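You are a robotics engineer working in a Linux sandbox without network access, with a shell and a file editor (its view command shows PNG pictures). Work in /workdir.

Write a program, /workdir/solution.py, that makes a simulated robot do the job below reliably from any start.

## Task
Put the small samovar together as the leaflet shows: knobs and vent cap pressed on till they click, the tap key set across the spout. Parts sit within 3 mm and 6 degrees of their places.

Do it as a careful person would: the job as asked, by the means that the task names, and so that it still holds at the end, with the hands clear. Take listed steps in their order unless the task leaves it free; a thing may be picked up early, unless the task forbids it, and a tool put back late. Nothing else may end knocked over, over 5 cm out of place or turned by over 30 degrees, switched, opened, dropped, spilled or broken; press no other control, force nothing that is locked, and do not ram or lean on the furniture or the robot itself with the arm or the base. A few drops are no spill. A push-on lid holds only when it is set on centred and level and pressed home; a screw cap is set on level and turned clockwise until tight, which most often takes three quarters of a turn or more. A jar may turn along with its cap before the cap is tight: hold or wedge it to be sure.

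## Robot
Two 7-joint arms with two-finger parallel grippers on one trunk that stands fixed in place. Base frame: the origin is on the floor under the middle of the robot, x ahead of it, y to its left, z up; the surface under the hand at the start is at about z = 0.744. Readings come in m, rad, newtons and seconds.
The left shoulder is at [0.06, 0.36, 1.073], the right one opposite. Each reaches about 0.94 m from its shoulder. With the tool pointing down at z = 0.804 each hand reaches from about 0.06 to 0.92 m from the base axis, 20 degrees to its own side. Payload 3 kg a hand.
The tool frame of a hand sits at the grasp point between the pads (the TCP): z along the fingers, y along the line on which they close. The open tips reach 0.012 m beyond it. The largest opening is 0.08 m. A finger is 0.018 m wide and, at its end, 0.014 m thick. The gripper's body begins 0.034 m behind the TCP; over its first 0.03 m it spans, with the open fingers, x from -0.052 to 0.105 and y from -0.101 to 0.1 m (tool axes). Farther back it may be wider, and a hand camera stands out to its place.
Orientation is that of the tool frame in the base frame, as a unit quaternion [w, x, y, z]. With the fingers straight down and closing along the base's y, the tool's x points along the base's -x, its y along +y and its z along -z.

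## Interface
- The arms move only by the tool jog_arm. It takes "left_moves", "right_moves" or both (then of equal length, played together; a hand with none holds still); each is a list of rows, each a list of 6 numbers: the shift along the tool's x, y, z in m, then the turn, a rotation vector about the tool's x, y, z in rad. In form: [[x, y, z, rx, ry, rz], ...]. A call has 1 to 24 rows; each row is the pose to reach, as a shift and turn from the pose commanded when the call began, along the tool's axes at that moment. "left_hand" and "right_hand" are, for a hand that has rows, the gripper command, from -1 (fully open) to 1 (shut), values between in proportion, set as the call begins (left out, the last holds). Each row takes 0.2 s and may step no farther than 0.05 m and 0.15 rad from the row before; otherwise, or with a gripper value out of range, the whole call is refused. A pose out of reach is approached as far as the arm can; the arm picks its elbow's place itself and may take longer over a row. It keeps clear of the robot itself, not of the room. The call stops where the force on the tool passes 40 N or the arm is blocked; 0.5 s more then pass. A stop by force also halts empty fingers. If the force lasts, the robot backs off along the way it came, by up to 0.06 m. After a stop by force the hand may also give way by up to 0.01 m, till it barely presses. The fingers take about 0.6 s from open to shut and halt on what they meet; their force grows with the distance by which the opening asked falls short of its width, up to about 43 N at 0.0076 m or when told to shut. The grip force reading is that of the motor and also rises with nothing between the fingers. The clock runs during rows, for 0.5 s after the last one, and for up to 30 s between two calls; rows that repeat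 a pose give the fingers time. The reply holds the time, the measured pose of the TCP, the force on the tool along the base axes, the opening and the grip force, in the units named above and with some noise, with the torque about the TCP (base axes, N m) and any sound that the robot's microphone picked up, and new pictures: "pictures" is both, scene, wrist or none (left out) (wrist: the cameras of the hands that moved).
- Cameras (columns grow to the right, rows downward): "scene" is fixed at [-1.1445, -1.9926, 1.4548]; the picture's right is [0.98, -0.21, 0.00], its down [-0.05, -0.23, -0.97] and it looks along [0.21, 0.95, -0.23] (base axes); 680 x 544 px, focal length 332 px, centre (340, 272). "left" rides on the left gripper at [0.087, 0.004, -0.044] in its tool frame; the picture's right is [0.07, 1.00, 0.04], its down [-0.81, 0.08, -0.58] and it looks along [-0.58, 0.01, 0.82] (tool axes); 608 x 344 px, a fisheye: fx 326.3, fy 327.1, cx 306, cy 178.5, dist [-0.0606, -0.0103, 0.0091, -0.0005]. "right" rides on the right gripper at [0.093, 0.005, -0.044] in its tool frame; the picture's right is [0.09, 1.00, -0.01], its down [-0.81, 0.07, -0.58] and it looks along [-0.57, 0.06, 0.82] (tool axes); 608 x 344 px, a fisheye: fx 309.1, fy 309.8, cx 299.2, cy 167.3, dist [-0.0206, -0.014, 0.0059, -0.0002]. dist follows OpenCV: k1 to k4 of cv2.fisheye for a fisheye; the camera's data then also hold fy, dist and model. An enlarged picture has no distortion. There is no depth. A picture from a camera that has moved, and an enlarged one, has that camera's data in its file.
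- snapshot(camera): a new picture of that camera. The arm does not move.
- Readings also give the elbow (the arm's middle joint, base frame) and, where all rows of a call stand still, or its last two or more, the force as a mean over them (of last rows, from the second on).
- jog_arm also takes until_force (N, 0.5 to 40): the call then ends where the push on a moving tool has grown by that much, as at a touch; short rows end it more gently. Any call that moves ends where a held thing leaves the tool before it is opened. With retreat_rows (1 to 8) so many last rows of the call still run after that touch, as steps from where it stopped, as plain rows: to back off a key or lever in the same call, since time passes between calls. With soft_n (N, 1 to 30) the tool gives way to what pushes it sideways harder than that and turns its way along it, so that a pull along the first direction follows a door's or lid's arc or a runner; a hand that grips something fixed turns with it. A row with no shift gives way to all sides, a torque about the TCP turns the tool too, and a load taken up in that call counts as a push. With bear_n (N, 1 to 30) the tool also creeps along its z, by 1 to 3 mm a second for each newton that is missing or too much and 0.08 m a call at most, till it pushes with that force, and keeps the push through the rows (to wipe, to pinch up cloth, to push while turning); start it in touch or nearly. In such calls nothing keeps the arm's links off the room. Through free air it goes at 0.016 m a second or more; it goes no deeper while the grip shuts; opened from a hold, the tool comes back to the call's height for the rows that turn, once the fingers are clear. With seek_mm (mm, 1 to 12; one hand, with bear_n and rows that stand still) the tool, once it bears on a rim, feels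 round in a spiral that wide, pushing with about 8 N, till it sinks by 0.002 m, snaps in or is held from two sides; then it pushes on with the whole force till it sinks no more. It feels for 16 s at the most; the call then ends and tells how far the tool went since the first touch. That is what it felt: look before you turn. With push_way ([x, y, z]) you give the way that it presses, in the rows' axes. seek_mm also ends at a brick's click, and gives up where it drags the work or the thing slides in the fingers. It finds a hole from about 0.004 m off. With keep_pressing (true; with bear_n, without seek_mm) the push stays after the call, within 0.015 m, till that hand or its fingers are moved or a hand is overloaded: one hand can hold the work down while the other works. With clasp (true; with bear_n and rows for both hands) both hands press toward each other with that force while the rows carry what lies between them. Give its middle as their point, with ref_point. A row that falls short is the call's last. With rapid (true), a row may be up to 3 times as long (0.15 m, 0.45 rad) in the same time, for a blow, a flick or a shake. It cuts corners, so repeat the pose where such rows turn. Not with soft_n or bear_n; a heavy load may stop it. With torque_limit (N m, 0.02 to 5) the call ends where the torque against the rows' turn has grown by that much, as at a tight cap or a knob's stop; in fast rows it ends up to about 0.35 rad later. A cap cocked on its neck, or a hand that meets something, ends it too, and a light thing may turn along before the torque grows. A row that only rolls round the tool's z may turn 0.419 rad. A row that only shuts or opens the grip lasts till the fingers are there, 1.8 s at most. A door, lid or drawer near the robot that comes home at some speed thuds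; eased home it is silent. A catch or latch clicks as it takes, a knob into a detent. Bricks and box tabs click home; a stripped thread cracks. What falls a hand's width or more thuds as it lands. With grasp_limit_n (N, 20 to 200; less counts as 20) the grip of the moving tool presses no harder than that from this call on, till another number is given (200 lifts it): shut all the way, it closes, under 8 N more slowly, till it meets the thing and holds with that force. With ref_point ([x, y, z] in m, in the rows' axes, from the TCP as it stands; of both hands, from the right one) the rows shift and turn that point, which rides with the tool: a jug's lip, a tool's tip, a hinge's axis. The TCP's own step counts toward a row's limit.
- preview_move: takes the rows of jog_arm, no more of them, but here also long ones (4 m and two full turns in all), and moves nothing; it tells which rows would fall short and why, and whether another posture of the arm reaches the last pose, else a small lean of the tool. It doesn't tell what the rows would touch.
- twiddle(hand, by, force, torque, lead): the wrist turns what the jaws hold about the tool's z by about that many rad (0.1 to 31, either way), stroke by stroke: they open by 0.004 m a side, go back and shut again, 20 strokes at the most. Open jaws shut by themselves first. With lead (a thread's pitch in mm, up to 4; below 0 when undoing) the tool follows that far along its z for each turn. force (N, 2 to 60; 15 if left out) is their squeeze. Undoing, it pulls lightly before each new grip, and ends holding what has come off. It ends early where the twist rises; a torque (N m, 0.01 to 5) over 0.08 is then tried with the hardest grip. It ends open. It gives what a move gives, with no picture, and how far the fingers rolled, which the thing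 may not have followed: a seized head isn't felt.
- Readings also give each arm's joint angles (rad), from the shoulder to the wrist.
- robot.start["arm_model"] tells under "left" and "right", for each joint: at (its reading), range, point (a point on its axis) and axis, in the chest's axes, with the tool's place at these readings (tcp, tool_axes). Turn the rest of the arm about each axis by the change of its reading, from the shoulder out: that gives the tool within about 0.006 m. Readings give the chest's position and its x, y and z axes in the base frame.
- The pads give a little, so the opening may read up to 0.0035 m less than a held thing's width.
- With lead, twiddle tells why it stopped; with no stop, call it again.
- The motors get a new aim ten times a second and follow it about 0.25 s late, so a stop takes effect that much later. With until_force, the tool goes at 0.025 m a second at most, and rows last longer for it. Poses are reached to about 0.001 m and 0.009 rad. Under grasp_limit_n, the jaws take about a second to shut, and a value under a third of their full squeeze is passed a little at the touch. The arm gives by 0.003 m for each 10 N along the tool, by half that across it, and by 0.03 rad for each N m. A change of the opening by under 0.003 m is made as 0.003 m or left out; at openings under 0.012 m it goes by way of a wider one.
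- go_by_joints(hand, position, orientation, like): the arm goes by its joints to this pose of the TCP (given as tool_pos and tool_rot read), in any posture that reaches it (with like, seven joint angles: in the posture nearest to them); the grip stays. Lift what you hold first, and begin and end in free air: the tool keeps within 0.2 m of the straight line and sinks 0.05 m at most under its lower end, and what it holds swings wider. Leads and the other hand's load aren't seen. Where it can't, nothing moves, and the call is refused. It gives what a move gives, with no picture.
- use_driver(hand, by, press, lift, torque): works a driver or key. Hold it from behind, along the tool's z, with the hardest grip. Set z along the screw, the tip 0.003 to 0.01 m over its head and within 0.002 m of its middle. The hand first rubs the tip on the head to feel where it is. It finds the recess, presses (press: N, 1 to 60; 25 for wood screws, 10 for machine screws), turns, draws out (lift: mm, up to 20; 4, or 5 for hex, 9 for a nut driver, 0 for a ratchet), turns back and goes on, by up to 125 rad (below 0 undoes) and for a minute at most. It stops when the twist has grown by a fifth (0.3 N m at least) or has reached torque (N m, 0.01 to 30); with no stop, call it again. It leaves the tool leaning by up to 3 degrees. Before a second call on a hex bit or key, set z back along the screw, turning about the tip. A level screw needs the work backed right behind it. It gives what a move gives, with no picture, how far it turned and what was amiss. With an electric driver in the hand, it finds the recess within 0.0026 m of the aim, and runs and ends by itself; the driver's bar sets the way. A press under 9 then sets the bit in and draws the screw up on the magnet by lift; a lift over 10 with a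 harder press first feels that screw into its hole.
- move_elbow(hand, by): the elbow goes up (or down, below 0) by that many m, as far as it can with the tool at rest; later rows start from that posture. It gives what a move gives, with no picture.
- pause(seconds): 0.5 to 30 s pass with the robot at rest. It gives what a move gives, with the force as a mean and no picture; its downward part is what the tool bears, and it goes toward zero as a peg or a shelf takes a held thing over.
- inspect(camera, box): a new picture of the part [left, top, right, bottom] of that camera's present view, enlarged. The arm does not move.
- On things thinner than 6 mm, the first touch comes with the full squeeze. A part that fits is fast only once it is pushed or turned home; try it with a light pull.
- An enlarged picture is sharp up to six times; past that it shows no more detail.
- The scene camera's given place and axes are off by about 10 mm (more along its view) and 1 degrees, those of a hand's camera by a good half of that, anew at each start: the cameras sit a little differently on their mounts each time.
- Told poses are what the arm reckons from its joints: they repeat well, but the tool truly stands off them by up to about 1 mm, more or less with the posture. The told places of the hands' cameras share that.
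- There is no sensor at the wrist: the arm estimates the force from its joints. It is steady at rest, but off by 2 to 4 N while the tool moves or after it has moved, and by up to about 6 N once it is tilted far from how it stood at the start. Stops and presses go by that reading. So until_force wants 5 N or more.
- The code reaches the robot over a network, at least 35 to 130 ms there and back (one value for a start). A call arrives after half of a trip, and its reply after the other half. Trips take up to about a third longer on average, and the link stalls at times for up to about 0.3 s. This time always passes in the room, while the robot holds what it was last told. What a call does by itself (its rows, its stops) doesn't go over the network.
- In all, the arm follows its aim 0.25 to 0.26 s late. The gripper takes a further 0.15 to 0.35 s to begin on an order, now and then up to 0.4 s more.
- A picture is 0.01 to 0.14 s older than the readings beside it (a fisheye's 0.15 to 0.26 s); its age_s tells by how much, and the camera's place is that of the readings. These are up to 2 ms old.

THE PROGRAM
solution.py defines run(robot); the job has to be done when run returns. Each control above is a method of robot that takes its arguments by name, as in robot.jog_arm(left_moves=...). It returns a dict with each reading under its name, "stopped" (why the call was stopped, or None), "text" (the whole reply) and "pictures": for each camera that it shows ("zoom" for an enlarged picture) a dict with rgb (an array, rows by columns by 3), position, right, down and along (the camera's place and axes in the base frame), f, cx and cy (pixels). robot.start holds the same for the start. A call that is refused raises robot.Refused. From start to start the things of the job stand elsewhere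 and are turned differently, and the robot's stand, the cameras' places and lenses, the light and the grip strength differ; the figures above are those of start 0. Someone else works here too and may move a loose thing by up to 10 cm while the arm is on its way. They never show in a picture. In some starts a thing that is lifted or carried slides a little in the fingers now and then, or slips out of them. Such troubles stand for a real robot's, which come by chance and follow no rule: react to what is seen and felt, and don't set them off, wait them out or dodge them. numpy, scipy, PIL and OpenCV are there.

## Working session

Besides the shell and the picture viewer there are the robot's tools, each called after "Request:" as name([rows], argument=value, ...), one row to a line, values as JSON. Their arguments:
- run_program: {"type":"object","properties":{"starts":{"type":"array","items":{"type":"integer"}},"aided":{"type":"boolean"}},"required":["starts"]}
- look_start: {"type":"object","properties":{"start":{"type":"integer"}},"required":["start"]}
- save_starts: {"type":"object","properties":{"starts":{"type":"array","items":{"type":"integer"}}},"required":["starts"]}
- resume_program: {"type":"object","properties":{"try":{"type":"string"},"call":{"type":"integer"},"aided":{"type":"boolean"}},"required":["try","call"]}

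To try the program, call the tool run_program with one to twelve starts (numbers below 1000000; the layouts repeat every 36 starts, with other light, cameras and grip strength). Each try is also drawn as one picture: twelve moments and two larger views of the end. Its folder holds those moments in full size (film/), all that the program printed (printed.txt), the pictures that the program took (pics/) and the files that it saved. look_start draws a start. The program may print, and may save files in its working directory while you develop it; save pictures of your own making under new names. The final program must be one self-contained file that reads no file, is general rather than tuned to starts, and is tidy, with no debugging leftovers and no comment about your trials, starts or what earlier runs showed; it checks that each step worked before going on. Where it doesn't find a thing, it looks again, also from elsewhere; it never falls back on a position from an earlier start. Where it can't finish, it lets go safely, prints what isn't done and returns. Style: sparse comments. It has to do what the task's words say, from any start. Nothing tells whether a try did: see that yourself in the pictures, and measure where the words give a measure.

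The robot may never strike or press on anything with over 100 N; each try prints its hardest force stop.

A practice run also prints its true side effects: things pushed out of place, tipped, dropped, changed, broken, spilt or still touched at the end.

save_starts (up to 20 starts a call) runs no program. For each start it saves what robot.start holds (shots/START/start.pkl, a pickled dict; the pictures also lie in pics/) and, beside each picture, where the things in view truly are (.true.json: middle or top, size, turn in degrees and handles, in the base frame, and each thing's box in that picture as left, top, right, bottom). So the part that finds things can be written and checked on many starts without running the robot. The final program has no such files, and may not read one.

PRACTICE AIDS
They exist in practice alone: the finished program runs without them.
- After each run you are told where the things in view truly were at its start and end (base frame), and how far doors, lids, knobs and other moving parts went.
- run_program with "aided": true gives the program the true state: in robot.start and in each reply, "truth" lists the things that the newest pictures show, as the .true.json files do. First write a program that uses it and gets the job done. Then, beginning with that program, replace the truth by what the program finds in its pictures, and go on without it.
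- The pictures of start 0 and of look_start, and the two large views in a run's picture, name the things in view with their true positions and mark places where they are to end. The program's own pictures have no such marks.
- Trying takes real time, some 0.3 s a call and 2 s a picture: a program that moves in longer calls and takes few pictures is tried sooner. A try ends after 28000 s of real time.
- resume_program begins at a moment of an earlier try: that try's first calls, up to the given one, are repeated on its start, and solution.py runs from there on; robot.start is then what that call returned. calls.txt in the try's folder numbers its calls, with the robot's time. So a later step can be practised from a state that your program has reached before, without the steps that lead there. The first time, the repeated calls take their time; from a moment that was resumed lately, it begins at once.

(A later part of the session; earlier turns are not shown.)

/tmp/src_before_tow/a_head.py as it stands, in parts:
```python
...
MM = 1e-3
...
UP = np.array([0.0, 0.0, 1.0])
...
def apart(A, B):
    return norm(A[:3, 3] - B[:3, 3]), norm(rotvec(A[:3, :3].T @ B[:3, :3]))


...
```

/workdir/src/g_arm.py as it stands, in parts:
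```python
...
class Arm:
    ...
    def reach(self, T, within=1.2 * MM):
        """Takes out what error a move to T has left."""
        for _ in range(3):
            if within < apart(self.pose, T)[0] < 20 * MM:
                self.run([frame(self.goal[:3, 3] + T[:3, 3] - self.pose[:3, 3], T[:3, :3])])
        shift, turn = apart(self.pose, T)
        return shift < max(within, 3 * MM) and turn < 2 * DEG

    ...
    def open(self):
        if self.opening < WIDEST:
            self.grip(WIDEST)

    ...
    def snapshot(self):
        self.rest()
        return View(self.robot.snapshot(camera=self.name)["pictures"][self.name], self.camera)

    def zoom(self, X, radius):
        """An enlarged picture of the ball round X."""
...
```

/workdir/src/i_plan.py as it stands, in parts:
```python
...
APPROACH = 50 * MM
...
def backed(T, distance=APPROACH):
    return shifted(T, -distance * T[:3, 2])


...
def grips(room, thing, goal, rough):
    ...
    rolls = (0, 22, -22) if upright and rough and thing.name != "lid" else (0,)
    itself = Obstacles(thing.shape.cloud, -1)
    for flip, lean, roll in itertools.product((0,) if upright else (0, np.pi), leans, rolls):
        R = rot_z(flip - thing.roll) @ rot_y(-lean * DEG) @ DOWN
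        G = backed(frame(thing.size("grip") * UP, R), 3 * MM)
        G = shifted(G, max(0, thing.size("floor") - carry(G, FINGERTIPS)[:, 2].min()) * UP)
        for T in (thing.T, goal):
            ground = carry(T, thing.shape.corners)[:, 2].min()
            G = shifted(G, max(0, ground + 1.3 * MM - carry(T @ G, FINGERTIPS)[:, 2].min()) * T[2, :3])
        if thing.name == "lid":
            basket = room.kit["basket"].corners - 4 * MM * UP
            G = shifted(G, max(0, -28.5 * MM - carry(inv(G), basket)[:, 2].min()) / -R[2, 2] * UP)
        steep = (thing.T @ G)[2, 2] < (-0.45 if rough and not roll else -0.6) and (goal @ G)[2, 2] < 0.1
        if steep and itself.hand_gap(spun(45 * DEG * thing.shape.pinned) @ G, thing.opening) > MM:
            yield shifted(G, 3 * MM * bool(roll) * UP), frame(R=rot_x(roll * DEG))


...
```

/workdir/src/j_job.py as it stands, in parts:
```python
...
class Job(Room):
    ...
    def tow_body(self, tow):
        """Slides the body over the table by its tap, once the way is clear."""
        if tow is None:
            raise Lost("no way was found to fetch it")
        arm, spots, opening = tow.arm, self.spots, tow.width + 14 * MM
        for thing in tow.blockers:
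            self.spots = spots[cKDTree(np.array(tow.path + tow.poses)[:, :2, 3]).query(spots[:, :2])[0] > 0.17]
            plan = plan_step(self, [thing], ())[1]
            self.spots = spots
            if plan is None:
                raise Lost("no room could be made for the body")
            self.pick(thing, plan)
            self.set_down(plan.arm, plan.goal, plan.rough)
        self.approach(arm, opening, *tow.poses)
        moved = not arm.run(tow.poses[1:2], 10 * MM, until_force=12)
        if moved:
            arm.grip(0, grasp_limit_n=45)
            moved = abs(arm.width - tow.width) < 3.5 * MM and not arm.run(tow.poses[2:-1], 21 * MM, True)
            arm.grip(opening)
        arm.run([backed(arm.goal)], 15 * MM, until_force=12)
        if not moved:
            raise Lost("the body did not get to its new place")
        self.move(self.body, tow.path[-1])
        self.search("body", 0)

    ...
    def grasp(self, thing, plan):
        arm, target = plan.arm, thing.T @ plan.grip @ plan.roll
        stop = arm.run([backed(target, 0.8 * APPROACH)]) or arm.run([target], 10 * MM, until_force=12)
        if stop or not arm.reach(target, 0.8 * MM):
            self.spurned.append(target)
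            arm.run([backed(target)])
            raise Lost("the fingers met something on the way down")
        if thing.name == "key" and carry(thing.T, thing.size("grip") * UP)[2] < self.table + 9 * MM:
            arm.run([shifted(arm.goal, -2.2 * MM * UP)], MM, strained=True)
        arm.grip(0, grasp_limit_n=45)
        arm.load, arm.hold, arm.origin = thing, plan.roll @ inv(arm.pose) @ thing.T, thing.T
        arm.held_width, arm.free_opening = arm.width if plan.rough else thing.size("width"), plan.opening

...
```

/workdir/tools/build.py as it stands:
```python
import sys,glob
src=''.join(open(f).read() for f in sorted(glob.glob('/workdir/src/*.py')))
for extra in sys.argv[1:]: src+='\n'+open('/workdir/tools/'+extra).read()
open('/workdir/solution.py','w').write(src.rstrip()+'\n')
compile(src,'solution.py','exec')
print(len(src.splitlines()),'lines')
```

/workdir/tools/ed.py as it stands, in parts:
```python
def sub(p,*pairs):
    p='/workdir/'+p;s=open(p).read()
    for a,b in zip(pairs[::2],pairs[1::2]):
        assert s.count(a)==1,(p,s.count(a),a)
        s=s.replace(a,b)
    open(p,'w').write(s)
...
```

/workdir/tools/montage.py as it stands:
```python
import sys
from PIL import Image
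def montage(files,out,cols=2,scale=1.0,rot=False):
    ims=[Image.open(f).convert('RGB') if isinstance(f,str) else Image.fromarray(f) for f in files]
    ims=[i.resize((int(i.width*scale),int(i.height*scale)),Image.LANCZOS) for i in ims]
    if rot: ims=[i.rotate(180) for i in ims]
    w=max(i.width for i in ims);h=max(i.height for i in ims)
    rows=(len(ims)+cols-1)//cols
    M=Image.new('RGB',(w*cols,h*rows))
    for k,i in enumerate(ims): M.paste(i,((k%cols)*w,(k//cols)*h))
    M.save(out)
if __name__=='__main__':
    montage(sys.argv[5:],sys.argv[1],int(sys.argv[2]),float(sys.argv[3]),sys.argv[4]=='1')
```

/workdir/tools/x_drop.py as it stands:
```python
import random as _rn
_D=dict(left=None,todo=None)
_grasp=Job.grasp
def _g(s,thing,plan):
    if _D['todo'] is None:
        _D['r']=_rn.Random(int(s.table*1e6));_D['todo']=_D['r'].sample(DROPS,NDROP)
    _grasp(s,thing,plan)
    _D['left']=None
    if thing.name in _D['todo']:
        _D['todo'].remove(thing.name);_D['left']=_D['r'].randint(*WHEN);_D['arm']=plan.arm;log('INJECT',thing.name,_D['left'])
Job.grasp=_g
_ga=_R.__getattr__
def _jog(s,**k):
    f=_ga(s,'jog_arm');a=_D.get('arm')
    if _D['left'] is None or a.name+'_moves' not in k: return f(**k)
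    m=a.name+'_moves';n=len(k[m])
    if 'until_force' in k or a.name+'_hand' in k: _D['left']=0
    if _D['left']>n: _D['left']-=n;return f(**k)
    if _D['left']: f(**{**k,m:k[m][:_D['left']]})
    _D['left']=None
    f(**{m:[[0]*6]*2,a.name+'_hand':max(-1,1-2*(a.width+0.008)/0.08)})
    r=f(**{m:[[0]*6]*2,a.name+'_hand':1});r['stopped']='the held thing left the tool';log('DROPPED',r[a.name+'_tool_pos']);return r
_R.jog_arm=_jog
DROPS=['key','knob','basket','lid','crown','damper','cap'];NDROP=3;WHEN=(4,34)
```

View /workdir/view/a.png

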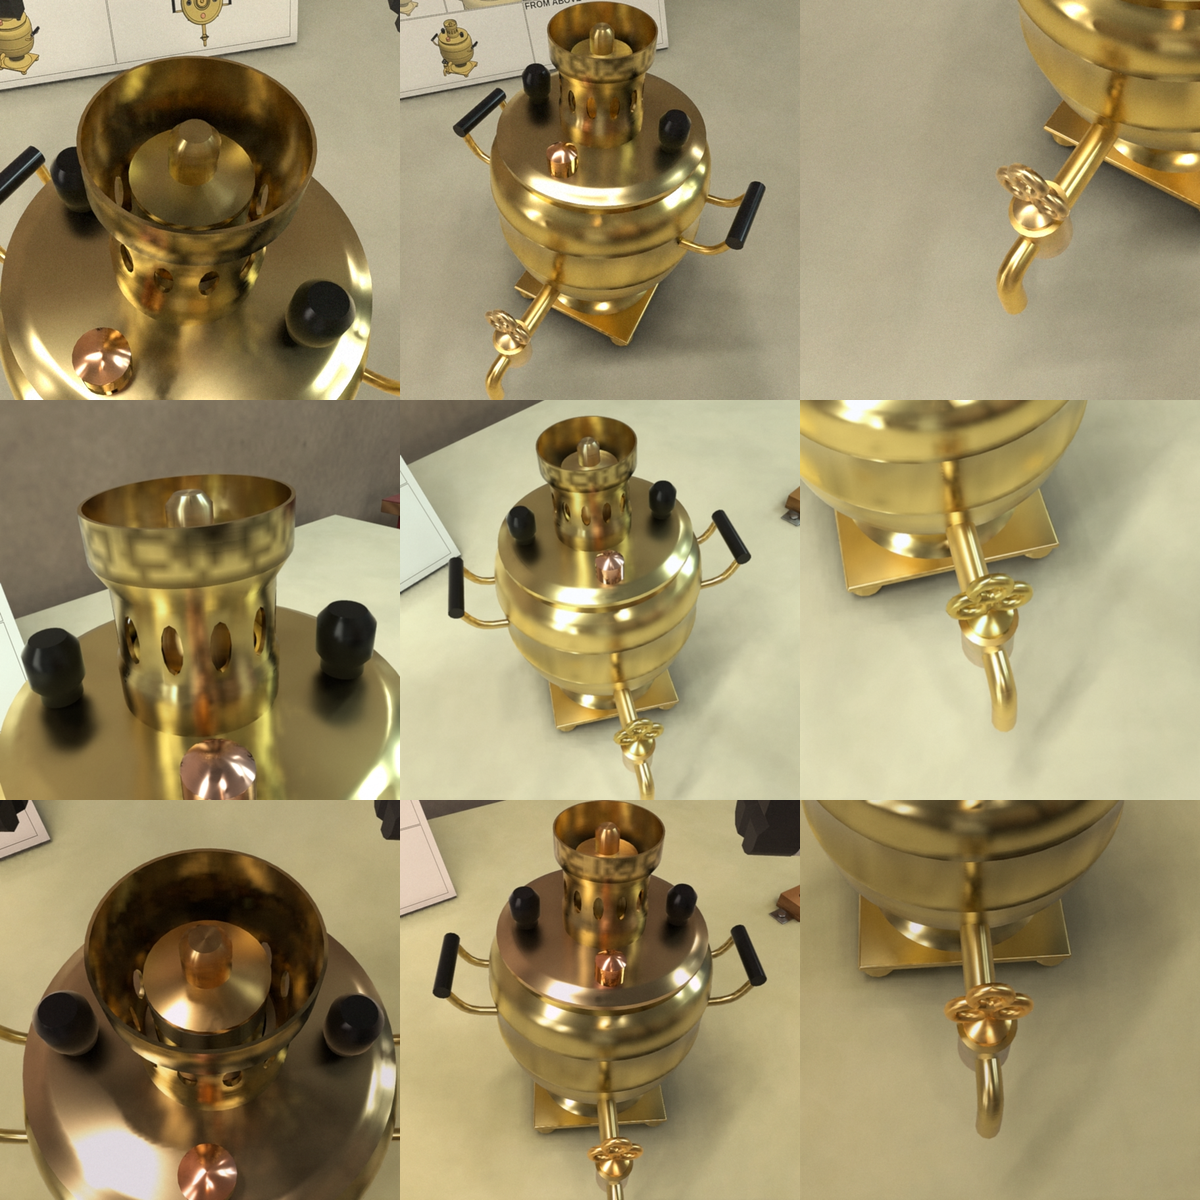

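```bash
cd /workdir; python tools/build.py; awk 'length>120' solution.py | wc -l; grep -n "may_clear\|pickle\|log(" solution.py; python -c "import solution"; cp solution.py tools/solution_v2.py
```

```text
2198 lines
0
```

Request:
run_program(starts=[33,34,35,301,402])

```text
start 33: the program ran to its end; ended at 911 s after 404 calls; force stops 0; side effects: none; picture: runs/046_start33/film.png
truly, at the start (base frame, m): trefoil tap key middle [0.862, -0.163, 0.769], turned -149.0 degrees; charcoal basket middle [0.801, -0.466, 0.773], turned -41.0 degrees; samovar lid ring middle [0.524, 0.122, 0.755], turned -140.0 degrees; chimney damper middle [0.774, 0.036, 0.753], turned 124.0 degrees; pierced crown middle [0.765, 0.274, 0.773], turned -58.0 degrees; black lid knob middle [0.681, 0.246, 0.749], turned 27.0 degrees; black lid knob middle [0.495, -0.173, 0.749], turned -59.0 degrees; copper vent cap middle [0.662, -0.339, 0.747], turned -7.0 degrees; samovar body middle [0.638, -0.103, 0.857], turned -56.0 degrees
truly, at the end (base frame, m): trefoil tap key middle [0.565, -0.152, 0.851], turned 124.0 degrees; charcoal basket middle [0.671, -0.082, 0.954], turned 8.0 degrees; samovar lid ring middle [0.671, -0.082, 0.941], turned -56.0 degrees; chimney damper middle [0.671, -0.082, 0.994], turned 173.0 degrees; pierced crown middle [0.671, -0.082, 0.972], turned -99.0 degrees; black lid knob middle [0.699, -0.124, 0.951], turned -69.0 degrees; black lid knob middle [0.643, -0.04, 0.951], turned 105.0 degrees; copper vent cap middle [0.629, -0.11, 0.947], turned 10.0 degrees
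key: it did not stay where it was set down
The samovar is put together.

start 34: the program ran to its end; ended at 623 s after 314 calls; force stops 0; side effects: none; picture: runs/046_start34/film.png
truly, at the start (base frame, m): trefoil tap key middle [0.437, -0.433, 0.771], turned 39.0 degrees; charcoal basket middle [0.557, 0.134, 0.775], turned -16.0 degrees; samovar lid ring middle [0.679, 0.061, 0.758], turned 63.0 degrees; chimney damper middle [0.435, -0.082, 0.756], turned -64.0 degrees; pierced crown middle [0.703, -0.476, 0.775], turned 144.0 degrees; black lid knob middle [0.655, -0.53, 0.753], turned 176.0 degrees; black lid knob middle [0.827, -0.336, 0.753], turned 18.0 degrees; copper vent cap middle [0.542, 0.059, 0.751], turned 132.0 degrees; samovar body middle [0.706, -0.167, 0.855], turned -44.0 degrees
truly, at the end (base frame, m): trefoil tap key middle [0.648, -0.227, 0.849], turned -44.0 degrees; charcoal basket middle [0.731, -0.14, 0.947], turned -45.0 degrees; samovar lid ring middle [0.732, -0.139, 0.934], turned -44.0 degrees; chimney damper middle [0.731, -0.139, 0.985], turned -80.0 degrees; pierced crown middle [0.732, -0.139, 0.965], turned 177.0 degrees; black lid knob middle [0.697, -0.106, 0.944], turned 106.0 degrees; black lid knob middle [0.766, -0.173, 0.944], turned -101.0 degrees; copper vent cap middle [0.698, -0.174, 0.941], turned 117.0 degrees
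The samovar is put together.

start 35: the program ran to its end; ended at 1225 s after 584 calls; force stops 2, the hardest at 40 N; side effects: none; picture: runs/046_start35/film.png
truly, at the start (base frame, m): trefoil tap key middle [0.89, -0.332, 0.775], turned 93.0 degrees; charcoal basket middle [0.662, 0.031, 0.778], turned -27.0 degrees; samovar lid ring middle [0.662, 0.179, 0.761], turned -84.0 degrees; chimney damper middle [0.676, -0.432, 0.759], turned 83.0 degrees; pierced crown middle [0.708, -0.34, 0.778], turned -90.0 degrees; black lid knob middle [0.509, 0.14, 0.756], turned -91.0 degrees; black lid knob middle [0.603, 0.015, 0.756], turned 33.0 degrees; copper vent cap middle [0.809, -0.164, 0.754], turned -70.0 degrees; samovar body middle [0.651, -0.117, 0.859], turned -114.0 degrees
truly, at the end (base frame, m): trefoil tap key middle [0.388, -0.061, 0.853], turned 74.0 degrees; charcoal basket middle [0.505, -0.091, 0.951], turned -42.0 degrees; samovar lid ring middle [0.505, -0.092, 0.939], turned -105.0 degrees; chimney damper middle [0.505, -0.092, 0.989], turned 83.0 degrees; pierced crown middle [0.506, -0.093, 0.969], turned -63.0 degrees; black lid knob middle [0.493, -0.139, 0.948], turned -112.0 degrees; black lid knob middle [0.518, -0.046, 0.948], turned -124.0 degrees; copper vent cap middle [0.458, -0.08, 0.945], turned -85.0 degrees
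knob: the fingers met something on the way down
knob: it is not in the fingers
knob: it is not in the fingers
knob: the fingers met something on the way down
knob: it is no longer where it was
The samovar is put together.

start 301: the program ran to its end; ended at 559 s after 316 calls; force stops 0; side effects: none; picture: runs/046_start301/film.png
truly, at the start (base frame, m): trefoil tap key middle [0.715, -0.279, 0.768], turned 153.0 degrees; charcoal basket middle [0.716, 0.06, 0.771], turned 119.0 degrees; samovar lid ring middle [0.708, 0.212, 0.755], turned 22.0 degrees; chimney damper middle [0.501, 0.106, 0.754], turned 150.0 degrees; pierced crown middle [0.705, -0.491, 0.771], turned -174.0 degrees; black lid knob middle [0.527, -0.283, 0.75], turned 88.0 degrees; black lid knob middle [0.491, -0.111, 0.75], turned -3.0 degrees; copper vent cap middle [0.58, 0.135, 0.749], turned 80.0 degrees; samovar body middle [0.731, -0.139, 0.844], turned -61.0 degrees
truly, at the end (base frame, m): trefoil tap key middle [0.665, -0.176, 0.839], turned 118.0 degrees; charcoal basket middle [0.761, -0.123, 0.929], turned 88.0 degrees; samovar lid ring middle [0.761, -0.123, 0.917], turned -61.0 degrees; chimney damper middle [0.761, -0.123, 0.963], turned 119.0 degrees; pierced crown middle [0.761, -0.122, 0.945], turned -146.0 degrees; black lid knob middle [0.739, -0.085, 0.926], turned 149.0 degrees; black lid knob middle [0.782, -0.162, 0.926], turned -92.0 degrees; copper vent cap middle [0.722, -0.145, 0.923], turned 45.0 degrees
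The samovar is put together.

start 402: the program ran to its end; ended at 850 s after 418 calls; force stops 0; side effects: none; picture: runs/046_start402/film.png
truly, at the start (base frame, m): trefoil tap key middle [0.852, -0.205, 0.757], turned 148.0 degrees; charcoal basket middle [0.63, -0.357, 0.761], turned 179.0 degrees; samovar lid ring middle [0.714, 0.077, 0.745], turned -9.0 degrees; chimney damper middle [0.448, -0.145, 0.743], turned 48.0 degrees; pierced crown middle [0.578, 0.007, 0.761], turned -33.0 degrees; black lid knob middle [0.528, -0.062, 0.739], turned -133.0 degrees; black lid knob middle [0.532, 0.087, 0.739], turned -60.0 degrees; samovar body middle [0.682, -0.212, 0.838], turned -99.0 degrees; small samovar leaflet middle [0.949, 0.12, 0.868], turned -90.0 degrees
truly, at the end (base frame, m): trefoil tap key middle [0.513, -0.044, 0.832], turned 54.0 degrees; charcoal basket middle [0.609, -0.11, 0.927], turned -156.0 degrees; samovar lid ring middle [0.608, -0.11, 0.914], turned -125.0 degrees; chimney damper middle [0.608, -0.11, 0.963], turned 43.0 degrees; pierced crown middle [0.609, -0.111, 0.943], turned 7.0 degrees; black lid knob middle [0.635, -0.072, 0.924], turned 67.0 degrees; black lid knob middle [0.582, -0.148, 0.924], turned 179.0 degrees; copper vent cap middle [0.57, -0.084, 0.92], turned 2.0 degrees
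cap: it is no longer where it was
The samovar is put together.
```

```bash
cd /workdir/tools; grep -v "jog_arm$\|pause$\|inspect$\|snapshot$\|go_by_joints$" ../runs/046_start35/calls.txt | head; python - <<'E'
from montage import montage
import glob
from PIL import Image, ImageDraw
import numpy as np
key=lambda f:int(f.split('/')[-1].split('_')[0])
al=sorted(glob.glob('/workdir/runs/046_start35/pics/*.png'),key=key)
print(' '.join(f.split('/')[-1][:5] for f in al))
fs=[f for f in al if 'zoom' in f][-62:-13]
ims=[]
for f in fs:
    im=Image.open(f).convert('RGB').resize((200,200)).rotate(180);ImageDraw.Draw(im).text((3,3),f.split('/')[-1][:3],fill='red');ims.append(np.array(im))
montage(ims,'/workdir/view/a.png',7)
E
```

```text
000_s 000_l 000_r 008_l 011_l 015_l 021_r 025_r 029_r 033_z 037_z 041_z 045_z 048_z 056_z 060_z 064_z 068_z 071_z 075_z 082_z 086_z 087_z 088_z 093_z 097_z 098_z 106_z 110_z 127_l 130_l 134_l 140_r 144_r 147_r 150_z 156_z 167_z 168_z 174_z 183_z 193_z 194_z 204_z 209_z 219_z 220_z 227_z 233_z 243_l 246_l 249_l 256_r 259_r 262_r 265_z 271_z 280_z 284_z 300_z 316_z 320_l 323_l 326_l 333_r 336_r 339_r 342_z 345_z 349_z 358_z 374_z 378_l 381_l 384_l 390_r 393_r 396_r 399_z 402_z 409_z 414_z 424_l 427_l 430_l 435_r 438_r 441_r 444_z 452_z 463_z 469_z 477_z 482_z 487_l 490_l 493_l 498_r 501_r 504_r 507_z 510_z 515_z 521_z 529_z 535_z 539_z 550_z 551_z 568_z 577_z 578_z 581_z 597_z 606_z 607_z 613_z 618_z 627_z 628_z 634_z 638_z 639_z
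```

View /workdir/view/a.png

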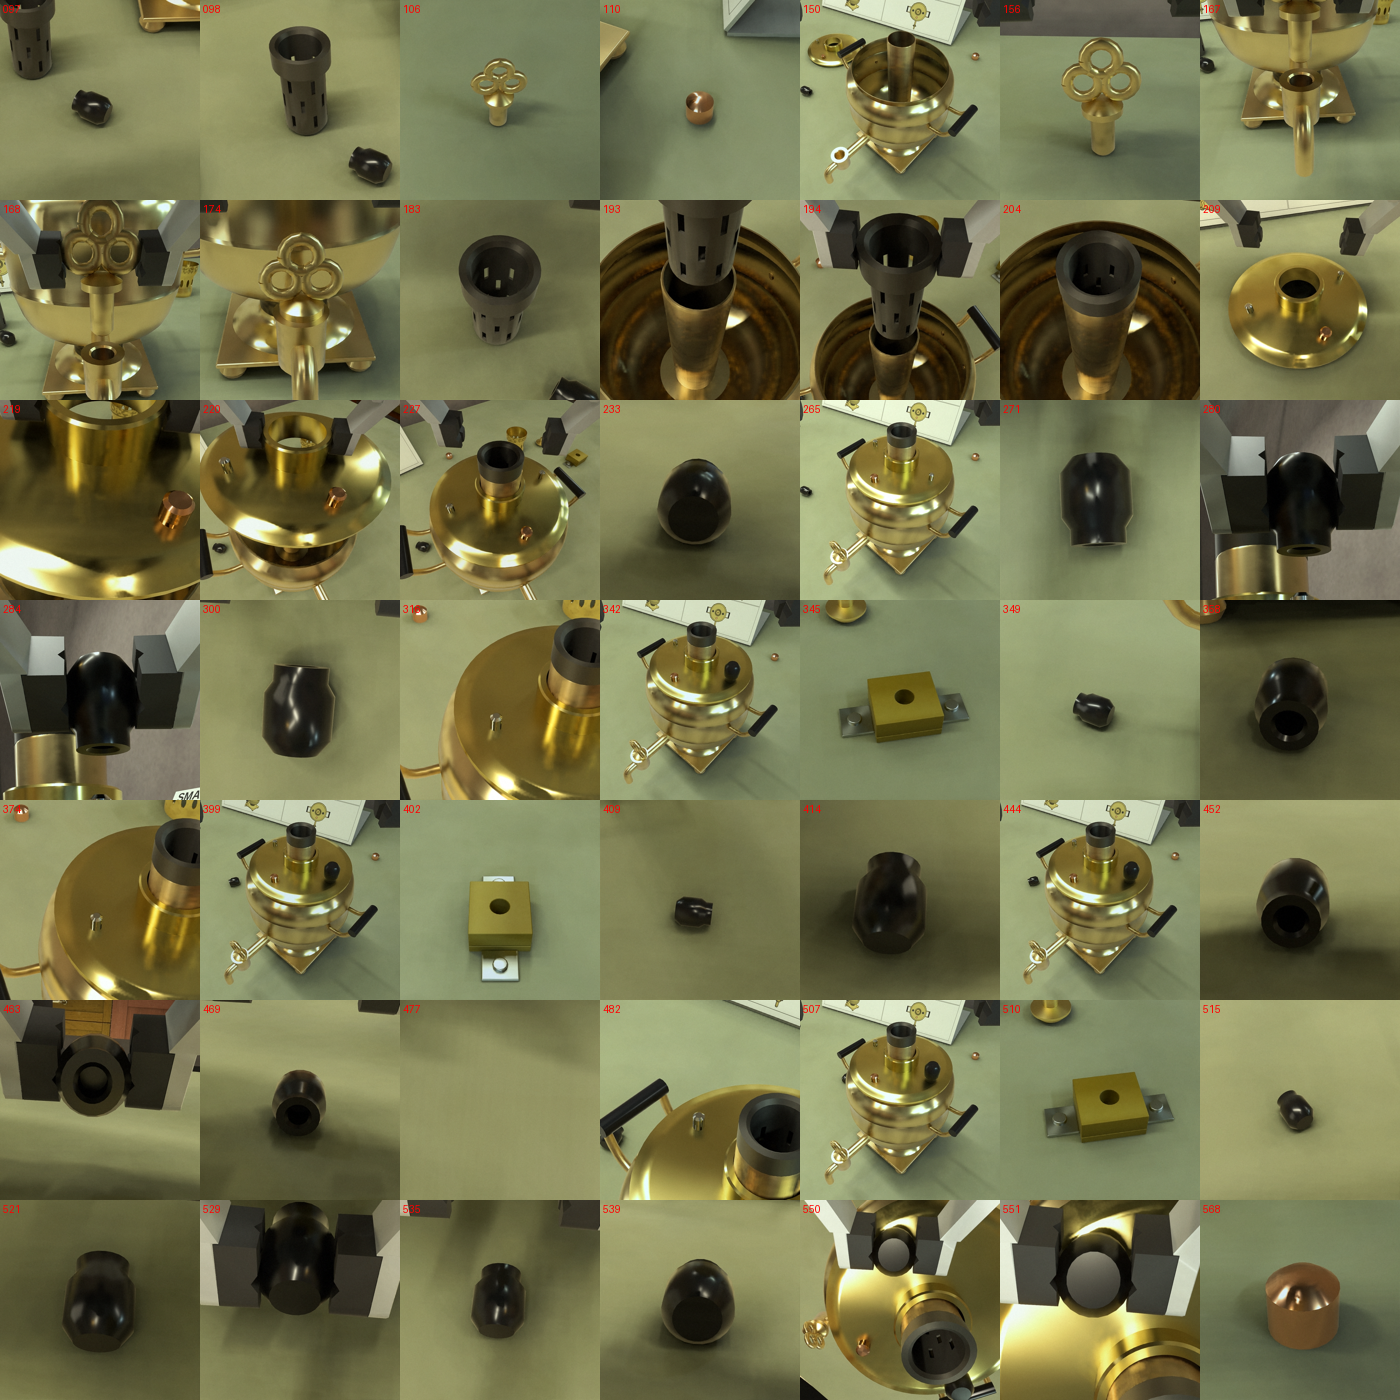

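```bash
cd /workdir; python - <<'E'
import glob,json
key=lambda f:int(f.split('/')[-1].split('_')[0])
z=sorted(glob.glob('runs/046_start35/pics/*zoom.png'),key=key)
L=[l.split() for l in open('runs/046_start35/calls.txt')]
ins=[i for i,l in enumerate(L) if l[-1]=='inspect']
print(len(z),len(ins))
for f,i in zip(z,ins):
    if key(f) in(233,284,414,551,578):
        p=json.load(open(f[:-4]+'.json'));print(key(f),p['position'],p['along'],' '.join(f'{l[0]}:{l[1]}:{l[3][:3]}' for l in L[i:i+(9 if key(f) in (233,414) else 16)]))
E
cat > solution.py <<'E'
def run(robot):
    print('\n'.join(l for l in robot.start['text'].splitlines() if not l.startswith(('chest','truth'))))
    robot.snapshot(camera='scene');robot.snapshot(camera='left');robot.snapshot(camera='right')
E
```

```text
78 78
233 [0.5123, 0.2657, 0.8112] [-0.0036, -0.8678, -0.4969] 196:432.3:ins 197:433.5:jog 198:436.0:jog 199:437.1:jog 200:442.5:jog 201:447.2:jog 202:449.2:jog 203:451.6:jog 204:452.6:pau
284 [0.444, -0.2138, 0.9318] [0.5597, 0.8285, -0.0196] 243:527.0:ins 244:528.1:jog 245:528.9:jog 246:531.0:jog 247:532.3:jog 248:533.7:jog 249:534.6:jog 250:536.0:jog 251:537.3:jog 252:546.7:jog 253:548.3:go_ 254:550.0:jog 255:555.4:jog 256:559.8:jog 257:560.8:pau 258:560.9:ins
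414 [0.6178, 0.0578, 0.8689] [-0.3336, 0.2662, -0.9043] 366:801.1:ins 367:802.3:jog 368:804.7:jog 369:805.8:jog 370:811.5:jog 371:816.5:jog 372:818.4:jog 373:821.4:jog 374:822.4:pau
551 [0.5237, -0.0367, 1.0707] [-0.3574, -0.345, -0.8679] 498:1074.3:ins 499:1075.5:jog 500:1076.3:jog 501:1078.3:jog 502:1079.7:jog 503:1081.0:jog 504:1082.0:jog 505:1083.3:jog 506:1084.7:jog 507:1091.3:jog 508:1095.0:jog 509:1096.8:go_ 510:1098.3:jog 511:1103.8:jog 512:1108.1:jog 513:1109.2:pau
578 [0.3669, -0.0752, 0.9998] [0.7121, -0.0708, -0.6985] 524:1125.5:ins 525:1126.5:jog 526:1127.5:pau 527:1127.6:ins 528:1128.7:jog 529:1129.5:jog 530:1131.5:jog 531:1132.8:jog 532:1134.2:jog 533:1135.3:jog 534:1136.5:jog 535:1137.8:jog 536:1139.2:jog 537:1141.5:jog 538:1147.1:jog 539:1152.4:jog
```

Request:
resume_program(try="046_start35", call=198)

```text
start 35: the program ran to its end; ended at 436 s after 3 calls; force stops 1, the hardest at 40 N; side effects: none; picture: runs/047_start35/film.png
truly, at the start (base frame, m): trefoil tap key middle [0.89, -0.332, 0.775], turned 93.0 degrees; charcoal basket middle [0.662, 0.031, 0.778], turned -27.0 degrees; samovar lid ring middle [0.662, 0.179, 0.761], turned -84.0 degrees; chimney damper middle [0.676, -0.432, 0.759], turned 83.0 degrees; pierced crown middle [0.708, -0.34, 0.778], turned -90.0 degrees; black lid knob middle [0.509, 0.14, 0.756], turned -91.0 degrees; black lid knob middle [0.603, 0.015, 0.756], turned 33.0 degrees; copper vent cap middle [0.809, -0.164, 0.754], turned -70.0 degrees; samovar body middle [0.651, -0.117, 0.859], turned -114.0 degrees
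truly, at the end (base frame, m): trefoil tap key middle [0.388, -0.061, 0.853], turned 74.0 degrees; charcoal basket middle [0.505, -0.091, 0.951], turned -42.0 degrees; samovar lid ring middle [0.505, -0.092, 0.939], turned -105.0 degrees; chimney damper middle [0.676, -0.432, 0.759], turned 83.0 degrees; pierced crown middle [0.708, -0.34, 0.778], turned -90.0 degrees; black lid knob middle [0.509, 0.14, 0.756], turned -91.0 degrees; black lid knob middle [0.603, 0.015, 0.756], turned 33.0 degrees; copper vent cap middle [0.809, -0.164, 0.754], turned -70.0 degrees; samovar body middle [0.469, -0.082, 0.859], turned -105.0 degrees; small samovar leaflet middle [0.931, 0.133, 0.888], turned -90.0 degrees
time_s: 436.0
left_tool_pos: [0.5102, 0.1444, 0.7621]
left_tool_rot: [0.152, 0.695, 0.686, -0.152]
left_force: [-1.6, -0.5, -1.4]
left_torque: [0.13, 0.13, 0.16]
left_grip_width: 0.028
left_gripper_force: 0.1
left_joint angles: [-0.019, 0.541, 0.445, 2.354, 0.93, 0.227, -2.136]
left_elbow: [0.2868, 0.329, 1.305]
right_tool_pos: [0.3298, -0.5601, 1.12]
right_tool_rot: [0.002, -0.002, 1.0, 0.0]
right_force: [0.2, 0.3, 0.4]
right_torque: [-0.1, -0.01, 0.0]
right_grip_width: 0.0436
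right_gripper_force: 0.1
right_joint angles: [-0.532, -0.714, -0.089, 2.594, -0.059, 1.257, -0.585]
right_elbow: [-0.068, -0.2932, 1.3661]
left joints allow a turn about the tool's z of: [3.142, -4.363]
stops so far: 1, the hardest at 40 N
stopped in row 5 (left hand): the force on the tool passed its limit at 40 N (the readings are from after the stop); the commanded pose is now the measured one
```

Request:
resume_program(try="046_start35", call=368)

```text
start 35: the program ran to its end; ended at 804 s after 3 calls; force stops 1, the hardest at 40 N; side effects: none; picture: runs/048_start35/film.png
truly, at the start (base frame, m): trefoil tap key middle [0.89, -0.332, 0.775], turned 93.0 degrees; charcoal basket middle [0.662, 0.031, 0.778], turned -27.0 degrees; samovar lid ring middle [0.662, 0.179, 0.761], turned -84.0 degrees; chimney damper middle [0.676, -0.432, 0.759], turned 83.0 degrees; pierced crown middle [0.708, -0.34, 0.778], turned -90.0 degrees; black lid knob middle [0.509, 0.14, 0.756], turned -91.0 degrees; black lid knob middle [0.603, 0.015, 0.756], turned 33.0 degrees; copper vent cap middle [0.809, -0.164, 0.754], turned -70.0 degrees; samovar body middle [0.651, -0.117, 0.859], turned -114.0 degrees
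truly, at the end (base frame, m): trefoil tap key middle [0.388, -0.061, 0.853], turned 74.0 degrees; charcoal basket middle [0.505, -0.091, 0.951], turned -42.0 degrees; samovar lid ring middle [0.505, -0.092, 0.939], turned -105.0 degrees; chimney damper middle [0.676, -0.432, 0.759], turned 83.0 degrees; pierced crown middle [0.708, -0.34, 0.778], turned -90.0 degrees; black lid knob middle [0.492, -0.139, 0.948], turned -111.0 degrees; black lid knob middle [0.668, -0.003, 0.755], turned -138.0 degrees; copper vent cap middle [0.809, -0.164, 0.754], turned -70.0 degrees; samovar body middle [0.469, -0.082, 0.859], turned -105.0 degrees; small samovar leaflet middle [0.931, 0.133, 0.888], turned -90.0 degrees
time_s: 804.1
left_tool_pos: [0.5648, 0.1015, 0.7607]
left_tool_rot: [0.028, 0.938, -0.336, 0.08]
left_force: [-0.9, -0.4, 0.9]
left_torque: [0.09, -0.04, 0.0]
left_grip_width: 0.0288
left_gripper_force: 0.1
left_joint angles: [0.335, 0.602, 0.112, 2.218, -0.117, 0.162, -3.293]
left_elbow: [0.2898, 0.27, 1.287]
right_tool_pos: [0.3297, -0.56, 1.1197]
right_tool_rot: [0.002, 0.001, 1.0, -0.002]
right_force: [-1.9, -1.6, -0.3]
right_torque: [0.11, -0.11, 0.11]
right_grip_width: 0.08
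right_gripper_force: 0.1
right_joint angles: [-0.538, -0.714, -0.084, 2.595, -0.059, 1.253, -0.581]
right_elbow: [-0.068, -0.2922, 1.3661]
left joints allow a turn about the tool's z of: [1.047, -6.283]
stops so far: 1, the hardest at 40 N
```

```bash
cd /workdir/tools; python - <<'E'
from ed import *
import os
os.chdir('/workdir')
sub('src/i_plan.py', 'ground + 1.3 * MM', 'ground + 2 * MM')
sub('src/j_job.py', '''        stop = arm.run([backed(target, 0.8 * APPROACH)]) or arm.run([target], 10 * MM, until_force=12)
        if stop or not arm.reach(target, 0.8 * MM):
''', '''        descent = [backed(target, d * MM) for d in (7, 4, 2, 1, 0)]
        stop = arm.run([backed(target, 0.8 * APPROACH)]) or arm.run(descent, 10 * MM, until_force=12)
        there = apart(arm.pose, target)[0] < 1.5 * MM if stop else arm.reach(target, 0.8 * MM)
        if not there:
''', '-2.2 * MM * UP', '-2.9 * MM * UP', 'tow.poses[2:-1], 21 * MM', 'tow.poses[2:-1], 8 * MM')
E
cd ..; sed "s/^DROPS=.*/DROPS=['key'];NDROP=1;WHEN=(4,10)/" tools/x_drop.py > tools/x_dropkey.py; python tools/build.py x_debug.py x_dropkey.py
```

```text
2306 lines
```

Request:
run_program(starts=[71,69,238,219], aided=true)

```text
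start 71: the program ran to its end; ended at 1065 s after 405 calls; force stops 0; side effects: none; picture: runs/049_start71/film.png
truly, at the start (base frame, m): trefoil tap key middle [0.89, -0.332, 0.775], turned 93.0 degrees; charcoal basket middle [0.662, 0.031, 0.778], turned -27.0 degrees; samovar lid ring middle [0.662, 0.179, 0.761], turned -84.0 degrees; chimney damper middle [0.676, -0.432, 0.759], turned 83.0 degrees; pierced crown middle [0.708, -0.34, 0.778], turned -90.0 degrees; black lid knob middle [0.509, 0.14, 0.756], turned -91.0 degrees; black lid knob middle [0.603, 0.015, 0.756], turned 33.0 degrees; samovar body middle [0.651, -0.117, 0.859], turned -114.0 degrees
truly, at the end (base frame, m): trefoil tap key middle [0.888, -0.286, 0.755], turned 159.0 degrees; charcoal basket middle [0.662, 0.031, 0.778], turned -27.0 degrees; samovar lid ring middle [0.662, 0.179, 0.761], turned -84.0 degrees; chimney damper middle [0.676, -0.432, 0.759], turned 83.0 degrees; pierced crown middle [0.708, -0.34, 0.778], turned -90.0 degrees; black lid knob middle [0.509, 0.14, 0.756], turned -91.0 degrees; black lid knob middle [0.603, 0.015, 0.756], turned 33.0 degrees; copper vent cap middle [0.809, -0.164, 0.754], turned -70.0 degrees
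key: it is not in the fingers
key: no way was found to fetch it
key: no way was found to fetch it
key: no way was found to fetch it
key: no way was found to fetch it
key: no way was found to fetch it
key: no way was found to fetch it
key: no way was found to fetch it
key: no way was found to fetch it
key: no way was found to fetch it
Stopped: the key could not be fitted. Not done: key, basket, lid, knob, knob, cap, damper, crown.

start 69: the program ran to its end; ended at 1006 s after 378 calls; force stops 0; side effects: none; picture: runs/049_start69/film.png
truly, at the start (base frame, m): trefoil tap key middle [0.862, -0.163, 0.769], turned -149.0 degrees; charcoal basket middle [0.801, -0.466, 0.773], turned -41.0 degrees; samovar lid ring middle [0.524, 0.122, 0.755], turned -140.0 degrees; chimney damper middle [0.774, 0.036, 0.753], turned 124.0 degrees; pierced crown middle [0.765, 0.274, 0.773], turned -58.0 degrees; black lid knob middle [0.681, 0.246, 0.749], turned 27.0 degrees; black lid knob middle [0.495, -0.173, 0.749], turned -59.0 degrees; copper vent cap middle [0.662, -0.339, 0.747], turned -7.0 degrees; samovar body middle [0.638, -0.103, 0.857], turned -56.0 degrees
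truly, at the end (base frame, m): trefoil tap key middle [0.889, -0.142, 0.753], turned -134.0 degrees; charcoal basket middle [0.801, -0.466, 0.773], turned -41.0 degrees; samovar lid ring middle [0.524, 0.122, 0.755], turned -140.0 degrees; chimney damper middle [0.774, 0.036, 0.753], turned 124.0 degrees; pierced crown middle [0.765, 0.274, 0.773], turned -58.0 degrees; black lid knob middle [0.681, 0.246, 0.749], turned 27.0 degrees; black lid knob middle [0.495, -0.173, 0.749], turned -59.0 degrees; copper vent cap middle [0.662, -0.339, 0.747], turned -7.0 degrees
key: it is not in the fingers
key: no way was found to fetch it
key: no way was found to fetch it
key: no way was found to fetch it
key: no way was found to fetch it
key: no way was found to fetch it
key: no way was found to fetch it
key: no way was found to fetch it
key: no way was found to fetch it
key: no way was found to fetch it
Stopped: the key could not be fitted. Not done: key, basket, lid, knob, knob, cap, damper, crown.

start 238: the program ran to its end; ended at 1119 s after 494 calls; force stops 0; side effects: none; picture: runs/049_start238/film.png
truly, at the start (base frame, m): trefoil tap key middle [0.494, -0.31, 0.769], turned -148.0 degrees; charcoal basket middle [0.75, 0.075, 0.772], turned 49.0 degrees; samovar lid ring middle [0.701, 0.218, 0.756], turned -3.0 degrees; chimney damper middle [0.555, -0.393, 0.754], turned -176.0 degrees; pierced crown middle [0.905, -0.194, 0.772], turned 81.0 degrees; black lid knob middle [0.815, -0.536, 0.751], turned -37.0 degrees; black lid knob middle [0.596, 0.046, 0.751], turned -145.0 degrees; copper vent cap middle [0.449, 0.188, 0.75], turned -86.0 degrees; samovar body middle [0.683, -0.181, 0.846], turned -80.0 degrees; small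 samovar leaflet middle [0.937, 0.215, 0.878], turned -84.0 degrees
truly, at the end (base frame, m): trefoil tap key middle [0.487, -0.027, 0.841], turned 61.0 degrees; charcoal basket middle [0.584, -0.083, 0.932], turned 34.0 degrees; samovar lid ring middle [0.584, -0.083, 0.92], turned -120.0 degrees; chimney damper middle [0.584, -0.083, 0.966], turned -143.0 degrees; pierced crown middle [0.585, -0.082, 0.948], turned 96.0 degrees; black lid knob middle [0.562, -0.122, 0.929], turned -131.0 degrees; copper vent cap middle [0.546, -0.061, 0.925], turned -104.0 degrees
body: the body did not get to its new place
key: it is not in the fingers
lid: it is no longer where it was
The samovar is put together.

start 219: the program ran to its end; ended at 954 s after 451 calls; force stops 1, the hardest at 40 N; side effects: none; picture: runs/049_start219/film.png
truly, at the start (base frame, m): trefoil tap key middle [0.653, -0.3, 0.773], turned 12.0 degrees; charcoal basket middle [0.462, -0.051, 0.777], turned -36.0 degrees; samovar lid ring middle [0.694, 0.275, 0.759], turned 162.0 degrees; chimney damper middle [0.883, -0.102, 0.757], turned 6.0 degrees; pierced crown middle [0.609, 0.199, 0.777], turned 89.0 degrees; black lid knob middle [0.703, -0.322, 0.753], turned 104.0 degrees; black lid knob middle [0.596, 0.319, 0.753], turned 40.0 degrees; copper vent cap middle [0.495, 0.3, 0.752], turned 137.0 degrees; samovar body middle [0.656, -0.127, 0.859], turned -49.0 degrees
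truly, at the end (base frame, m): trefoil tap key middle [0.559, 0.066, 0.853], turned -126.0 degrees; charcoal basket middle [0.66, -0.006, 0.954], turned -24.0 degrees; samovar lid ring middle [0.66, -0.006, 0.941], turned -125.0 degrees; chimney damper middle [0.66, -0.006, 0.992], turned -20.0 degrees; pierced crown middle [0.659, -0.006, 0.972], turned 69.0 degrees; black lid knob middle [0.631, -0.046, 0.951], turned -140.0 degrees; black lid knob middle [0.689, 0.035, 0.951], turned 88.0 degrees; copper vent cap middle [0.619, 0.023, 0.947], turned 117.0 degrees
body: the body did not get to its new place
key: it is not in the fingers
The samovar is put together.
```

```bash
cd /workdir; for n in 238 219; do echo == $n; grep -v "go_ \|identify" runs/049_start$n/log.txt | cut -c1-190 | head -14; done; for n in 71 69; do echo == $n;  grep -v "go_ \|follow_body\|search_seats" runs/049_start$n/log.txt | cut -c1-150 | sed -n 9,26p; done
```

```text
== 238
[94 215s] take_stock body 1.00 lid 0.85 crown 0.79 damper 0.86 knob 0.82 knob 0.84 cap 0.89 key 0.72 basket 0.77
[94 215s]   plan crown [ 0.9047 -0.1951  0.7728] -> None None None 11.2s
[98 256s]     jog l grasp=45 [0.6094, -0.1944, 0.8312] F [1.1, 0.4, 0.5] w 0.0212 33.1 
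[100 267s]     jog l  [0.439, -0.0022, 0.8319] F [2.0, 0.9, -1.8] w 0.0 24.4 stopped in row 21 (left hand): the held thing left the tool
[102 271s] tow_body FAILED the body did not get to its new place
[126 313s]   fit001 follow_body body sup 0.70 d=[13.1 15.6 -0. ] r=[  0.   -0.  150.4]
[126 313s]   fit002 follow_body body sup 0.70 d=[-0.1 -0.  -0. ] r=[ 0.  0. -0.]
[129 322s]   fit003 follow_body body sup 0.80 d=[ 0.4  0.7 -0. ] r=[ 0.   0.  19.8]
[129 322s] follow_body True lid [np.float64(117.3)]
[129 322s] take_stock body 1.00 lid 0.85 crown 0.79 damper 0.86 knob 0.82 knob 0.84 cap 0.89 key 0.72 basket 0.77
[129 322s]   plan key [ 0.4931 -0.3106  0.7694] -> [ 0.4867 -0.0283  0.8153] False left cost 0.6 lean 20/20 0.3s
[136 358s]   fit004 pick key sup 0.81 d=[ 0.1  0.1 -0. ] r=[ 0.  -0.  -0.7]
[139 364s]     jog l grasp=45 [0.4928, -0.3098, 0.7785] F [0.6, 0.8, 0.3] w 0.03 33.1 
[139 364s] INJECT key 6
== 219
[88 180s] take_stock body 1.00 lid 0.88 crown 0.89 damper 0.87 basket 0.87 cap 0.89 knob 0.86 knob 0.86 key 0.83
[88 180s]   plan damper [ 0.8819 -0.1016  0.7572] -> None None None 1.8s
[92 220s]     jog r grasp=45 [0.5909, -0.1807, 0.8417] F [-1.5, -2.2, 0.2] w 0.0235 31.1 
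[94 231s]     jog r  [0.5568, 0.0701, 0.8412] F [-3.9, -1.0, 0.2] w 0.0227 31.0 stopped in row 24 (right hand): the force on the tool passed its limit at 40 N (the readings are from after th
[96 236s] tow_body FAILED the body did not get to its new place
[97 245s]     jog r until=15 [0.5445, 0.0846, 1.1034] F [-0.9, -2.2, -0.3] w 0.0367 0.0 
[98 246s]     jog r until=15 [0.5445, 0.0847, 1.1031] F [-1.0, -2.2, -0.3] w 0.0367 0.0 
[99 249s]     jog r until=15 [0.4846, 0.0852, 1.1036] F [-1.3, -1.0, -1.2] w 0.0367 0.2 
[121 285s]   fit001 follow_body body sup 0.75 d=[18.7 12.7 -0. ] r=[  0.    0.  143.8]
[121 285s]   fit002 follow_body body sup 0.75 d=[-0. -0. -0.] r=[-0.  0.  0.]
[124 294s]   fit003 follow_body body sup 0.82 d=[ 0.6  0.4 -0. ] r=[ 0.  0. 20.]
[124 294s] follow_body True lid [np.float64(-71.6)]
[124 294s] take_stock body 1.00 lid 0.88 crown 0.89 damper 0.87 basket 0.87 cap 0.89 knob 0.86 knob 0.86 key 0.83
[124 294s]   plan key [ 0.6514 -0.2994  0.7729] -> [0.5589 0.0665 0.8241] False right cost 2.0 lean 30/30 0.4s
== 71
[92 197s] identify cap 0.83 [ 0.8096 -0.1646  0.7546] tilt 0
[92 197s] take_stock body 1.00 lid 0.85 crown 0.82 damper 0.88 knob 0.76 basket 0.86 key 0.87 knob 0.91 cap 0.83
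[92 197s]   plan cap [ 0.8096 -0.1646  0.7546] -> None None None 2.7s
[99 247s]     jog r grasp=45 [0.5766, -0.0833, 0.8423] F [-0.1, -1.5, 1.2] w 0.023 31.2 
[104 268s]     jog r until=15 [0.3547, -0.052, 1.1066] F [-2.0, -1.7, -0.4] w 0.0362 0.1 
[105 269s]     jog r until=15 [0.3547, -0.052, 1.1067] F [-2.0, -1.8, -0.4] w 0.0362 0.0 
[106 272s]     jog r until=15 [0.2952, -0.0524, 1.1068] F [2.1, -2.3, 1.2] w 0.0362 0.0 
[131 318s] take_stock body 1.00 lid 0.85 crown 0.82 damper 0.88 knob 0.76 basket 0.86 key 0.87 knob 0.91 cap 0.83
[131 318s] tow_body 
[131 318s]   plan key [ 0.8903 -0.332   0.7751] -> [ 0.4079 -0.0668  0.825 ] False right cost 0.7 lean 20/20 0.3s
[137 339s]   fit004 pick key sup 0.88 d=[-0.3 -0.1 -0. ] r=[-0.  -0.   0.4]
[137 339s] identify key 0.88 [ 0.89   -0.3321  0.7751] tilt 0
[140 345s]     jog r grasp=45 [0.8887, -0.3323, 0.784] F [0.2, -1.9, -0.6] w 0.0326 31.2 
[140 345s] INJECT key 6
[144 350s] DROPPED [0.8559, -0.3141, 0.8249]
[145 351s] fit FAILED it is not in the fingers
[180 421s] identify key 0.78 [ 0.8884 -0.2862  0.7555] tilt 100
[180 421s] take_stock body 1.00 lid 0.85 crown 0.82 damper 0.88 knob 0.76 basket 0.86 knob 0.91 cap 0.83 key 0.78
== 69
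[98 206s] take_stock body 1.00 lid 0.87 crown 0.87 damper 0.88 basket 0.84 knob 0.83 knob 0.85 cap 0.86 key 0.82
[98 206s]   plan key [ 0.8618 -0.1624  0.769 ] -> [ 0.48   -0.052   0.7394] True right cost 4.6 lean 10/10 5.8s
[103 245s]   fit001 pick key sup 0.84 d=[-0.2 -0.6  0. ] r=[-0.   0.  -0.6]
[103 245s] identify key 0.84 [ 0.8616 -0.163   0.769 ] tilt 0
[106 252s]     jog r grasp=45 [0.8619, -0.1635, 0.781] F [1.2, 0.4, -0.2] w 0.0322 30.5 
[106 252s] INJECT key 6
[109 256s]     jog r  [0.8615, -0.1632, 0.8823] F [2.6, -0.3, 1.7] w 0.0394 0.2 heard: thud
[110 258s] DROPPED [0.8614, -0.1632, 0.8823]
[111 259s] fit FAILED it is not in the fingers
[155 343s] identify key 0.71 [ 0.8892 -0.1427  0.7539] tilt 72
[155 343s] take_stock body 1.00 lid 0.87 crown 0.87 damper 0.88 basket 0.84 knob 0.83 knob 0.85 cap 0.86 key 0.71
[155 343s]   plan key [ 0.8892 -0.1427  0.7539] -> None None None 0.4s
[155 343s]   plan key [ 0.8892 -0.1427  0.7539] -> None None None 0.4s
[155 343s]   plan key [ 0.8892 -0.1427  0.7539] -> None None None 0.4s
[155 343s]   plan key [ 0.8892 -0.1427  0.7539] -> None None None 0.4s
[155 343s]   plan key [ 0.8892 -0.1427  0.7539] -> None None None 0.4s
[155 343s]   plan key [ 0.8892 -0.1427  0.7539] -> None None None 0.4s
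[155 343s]   plan key [ 0.8892 -0.1427  0.7539] -> None None None 0.4s
```

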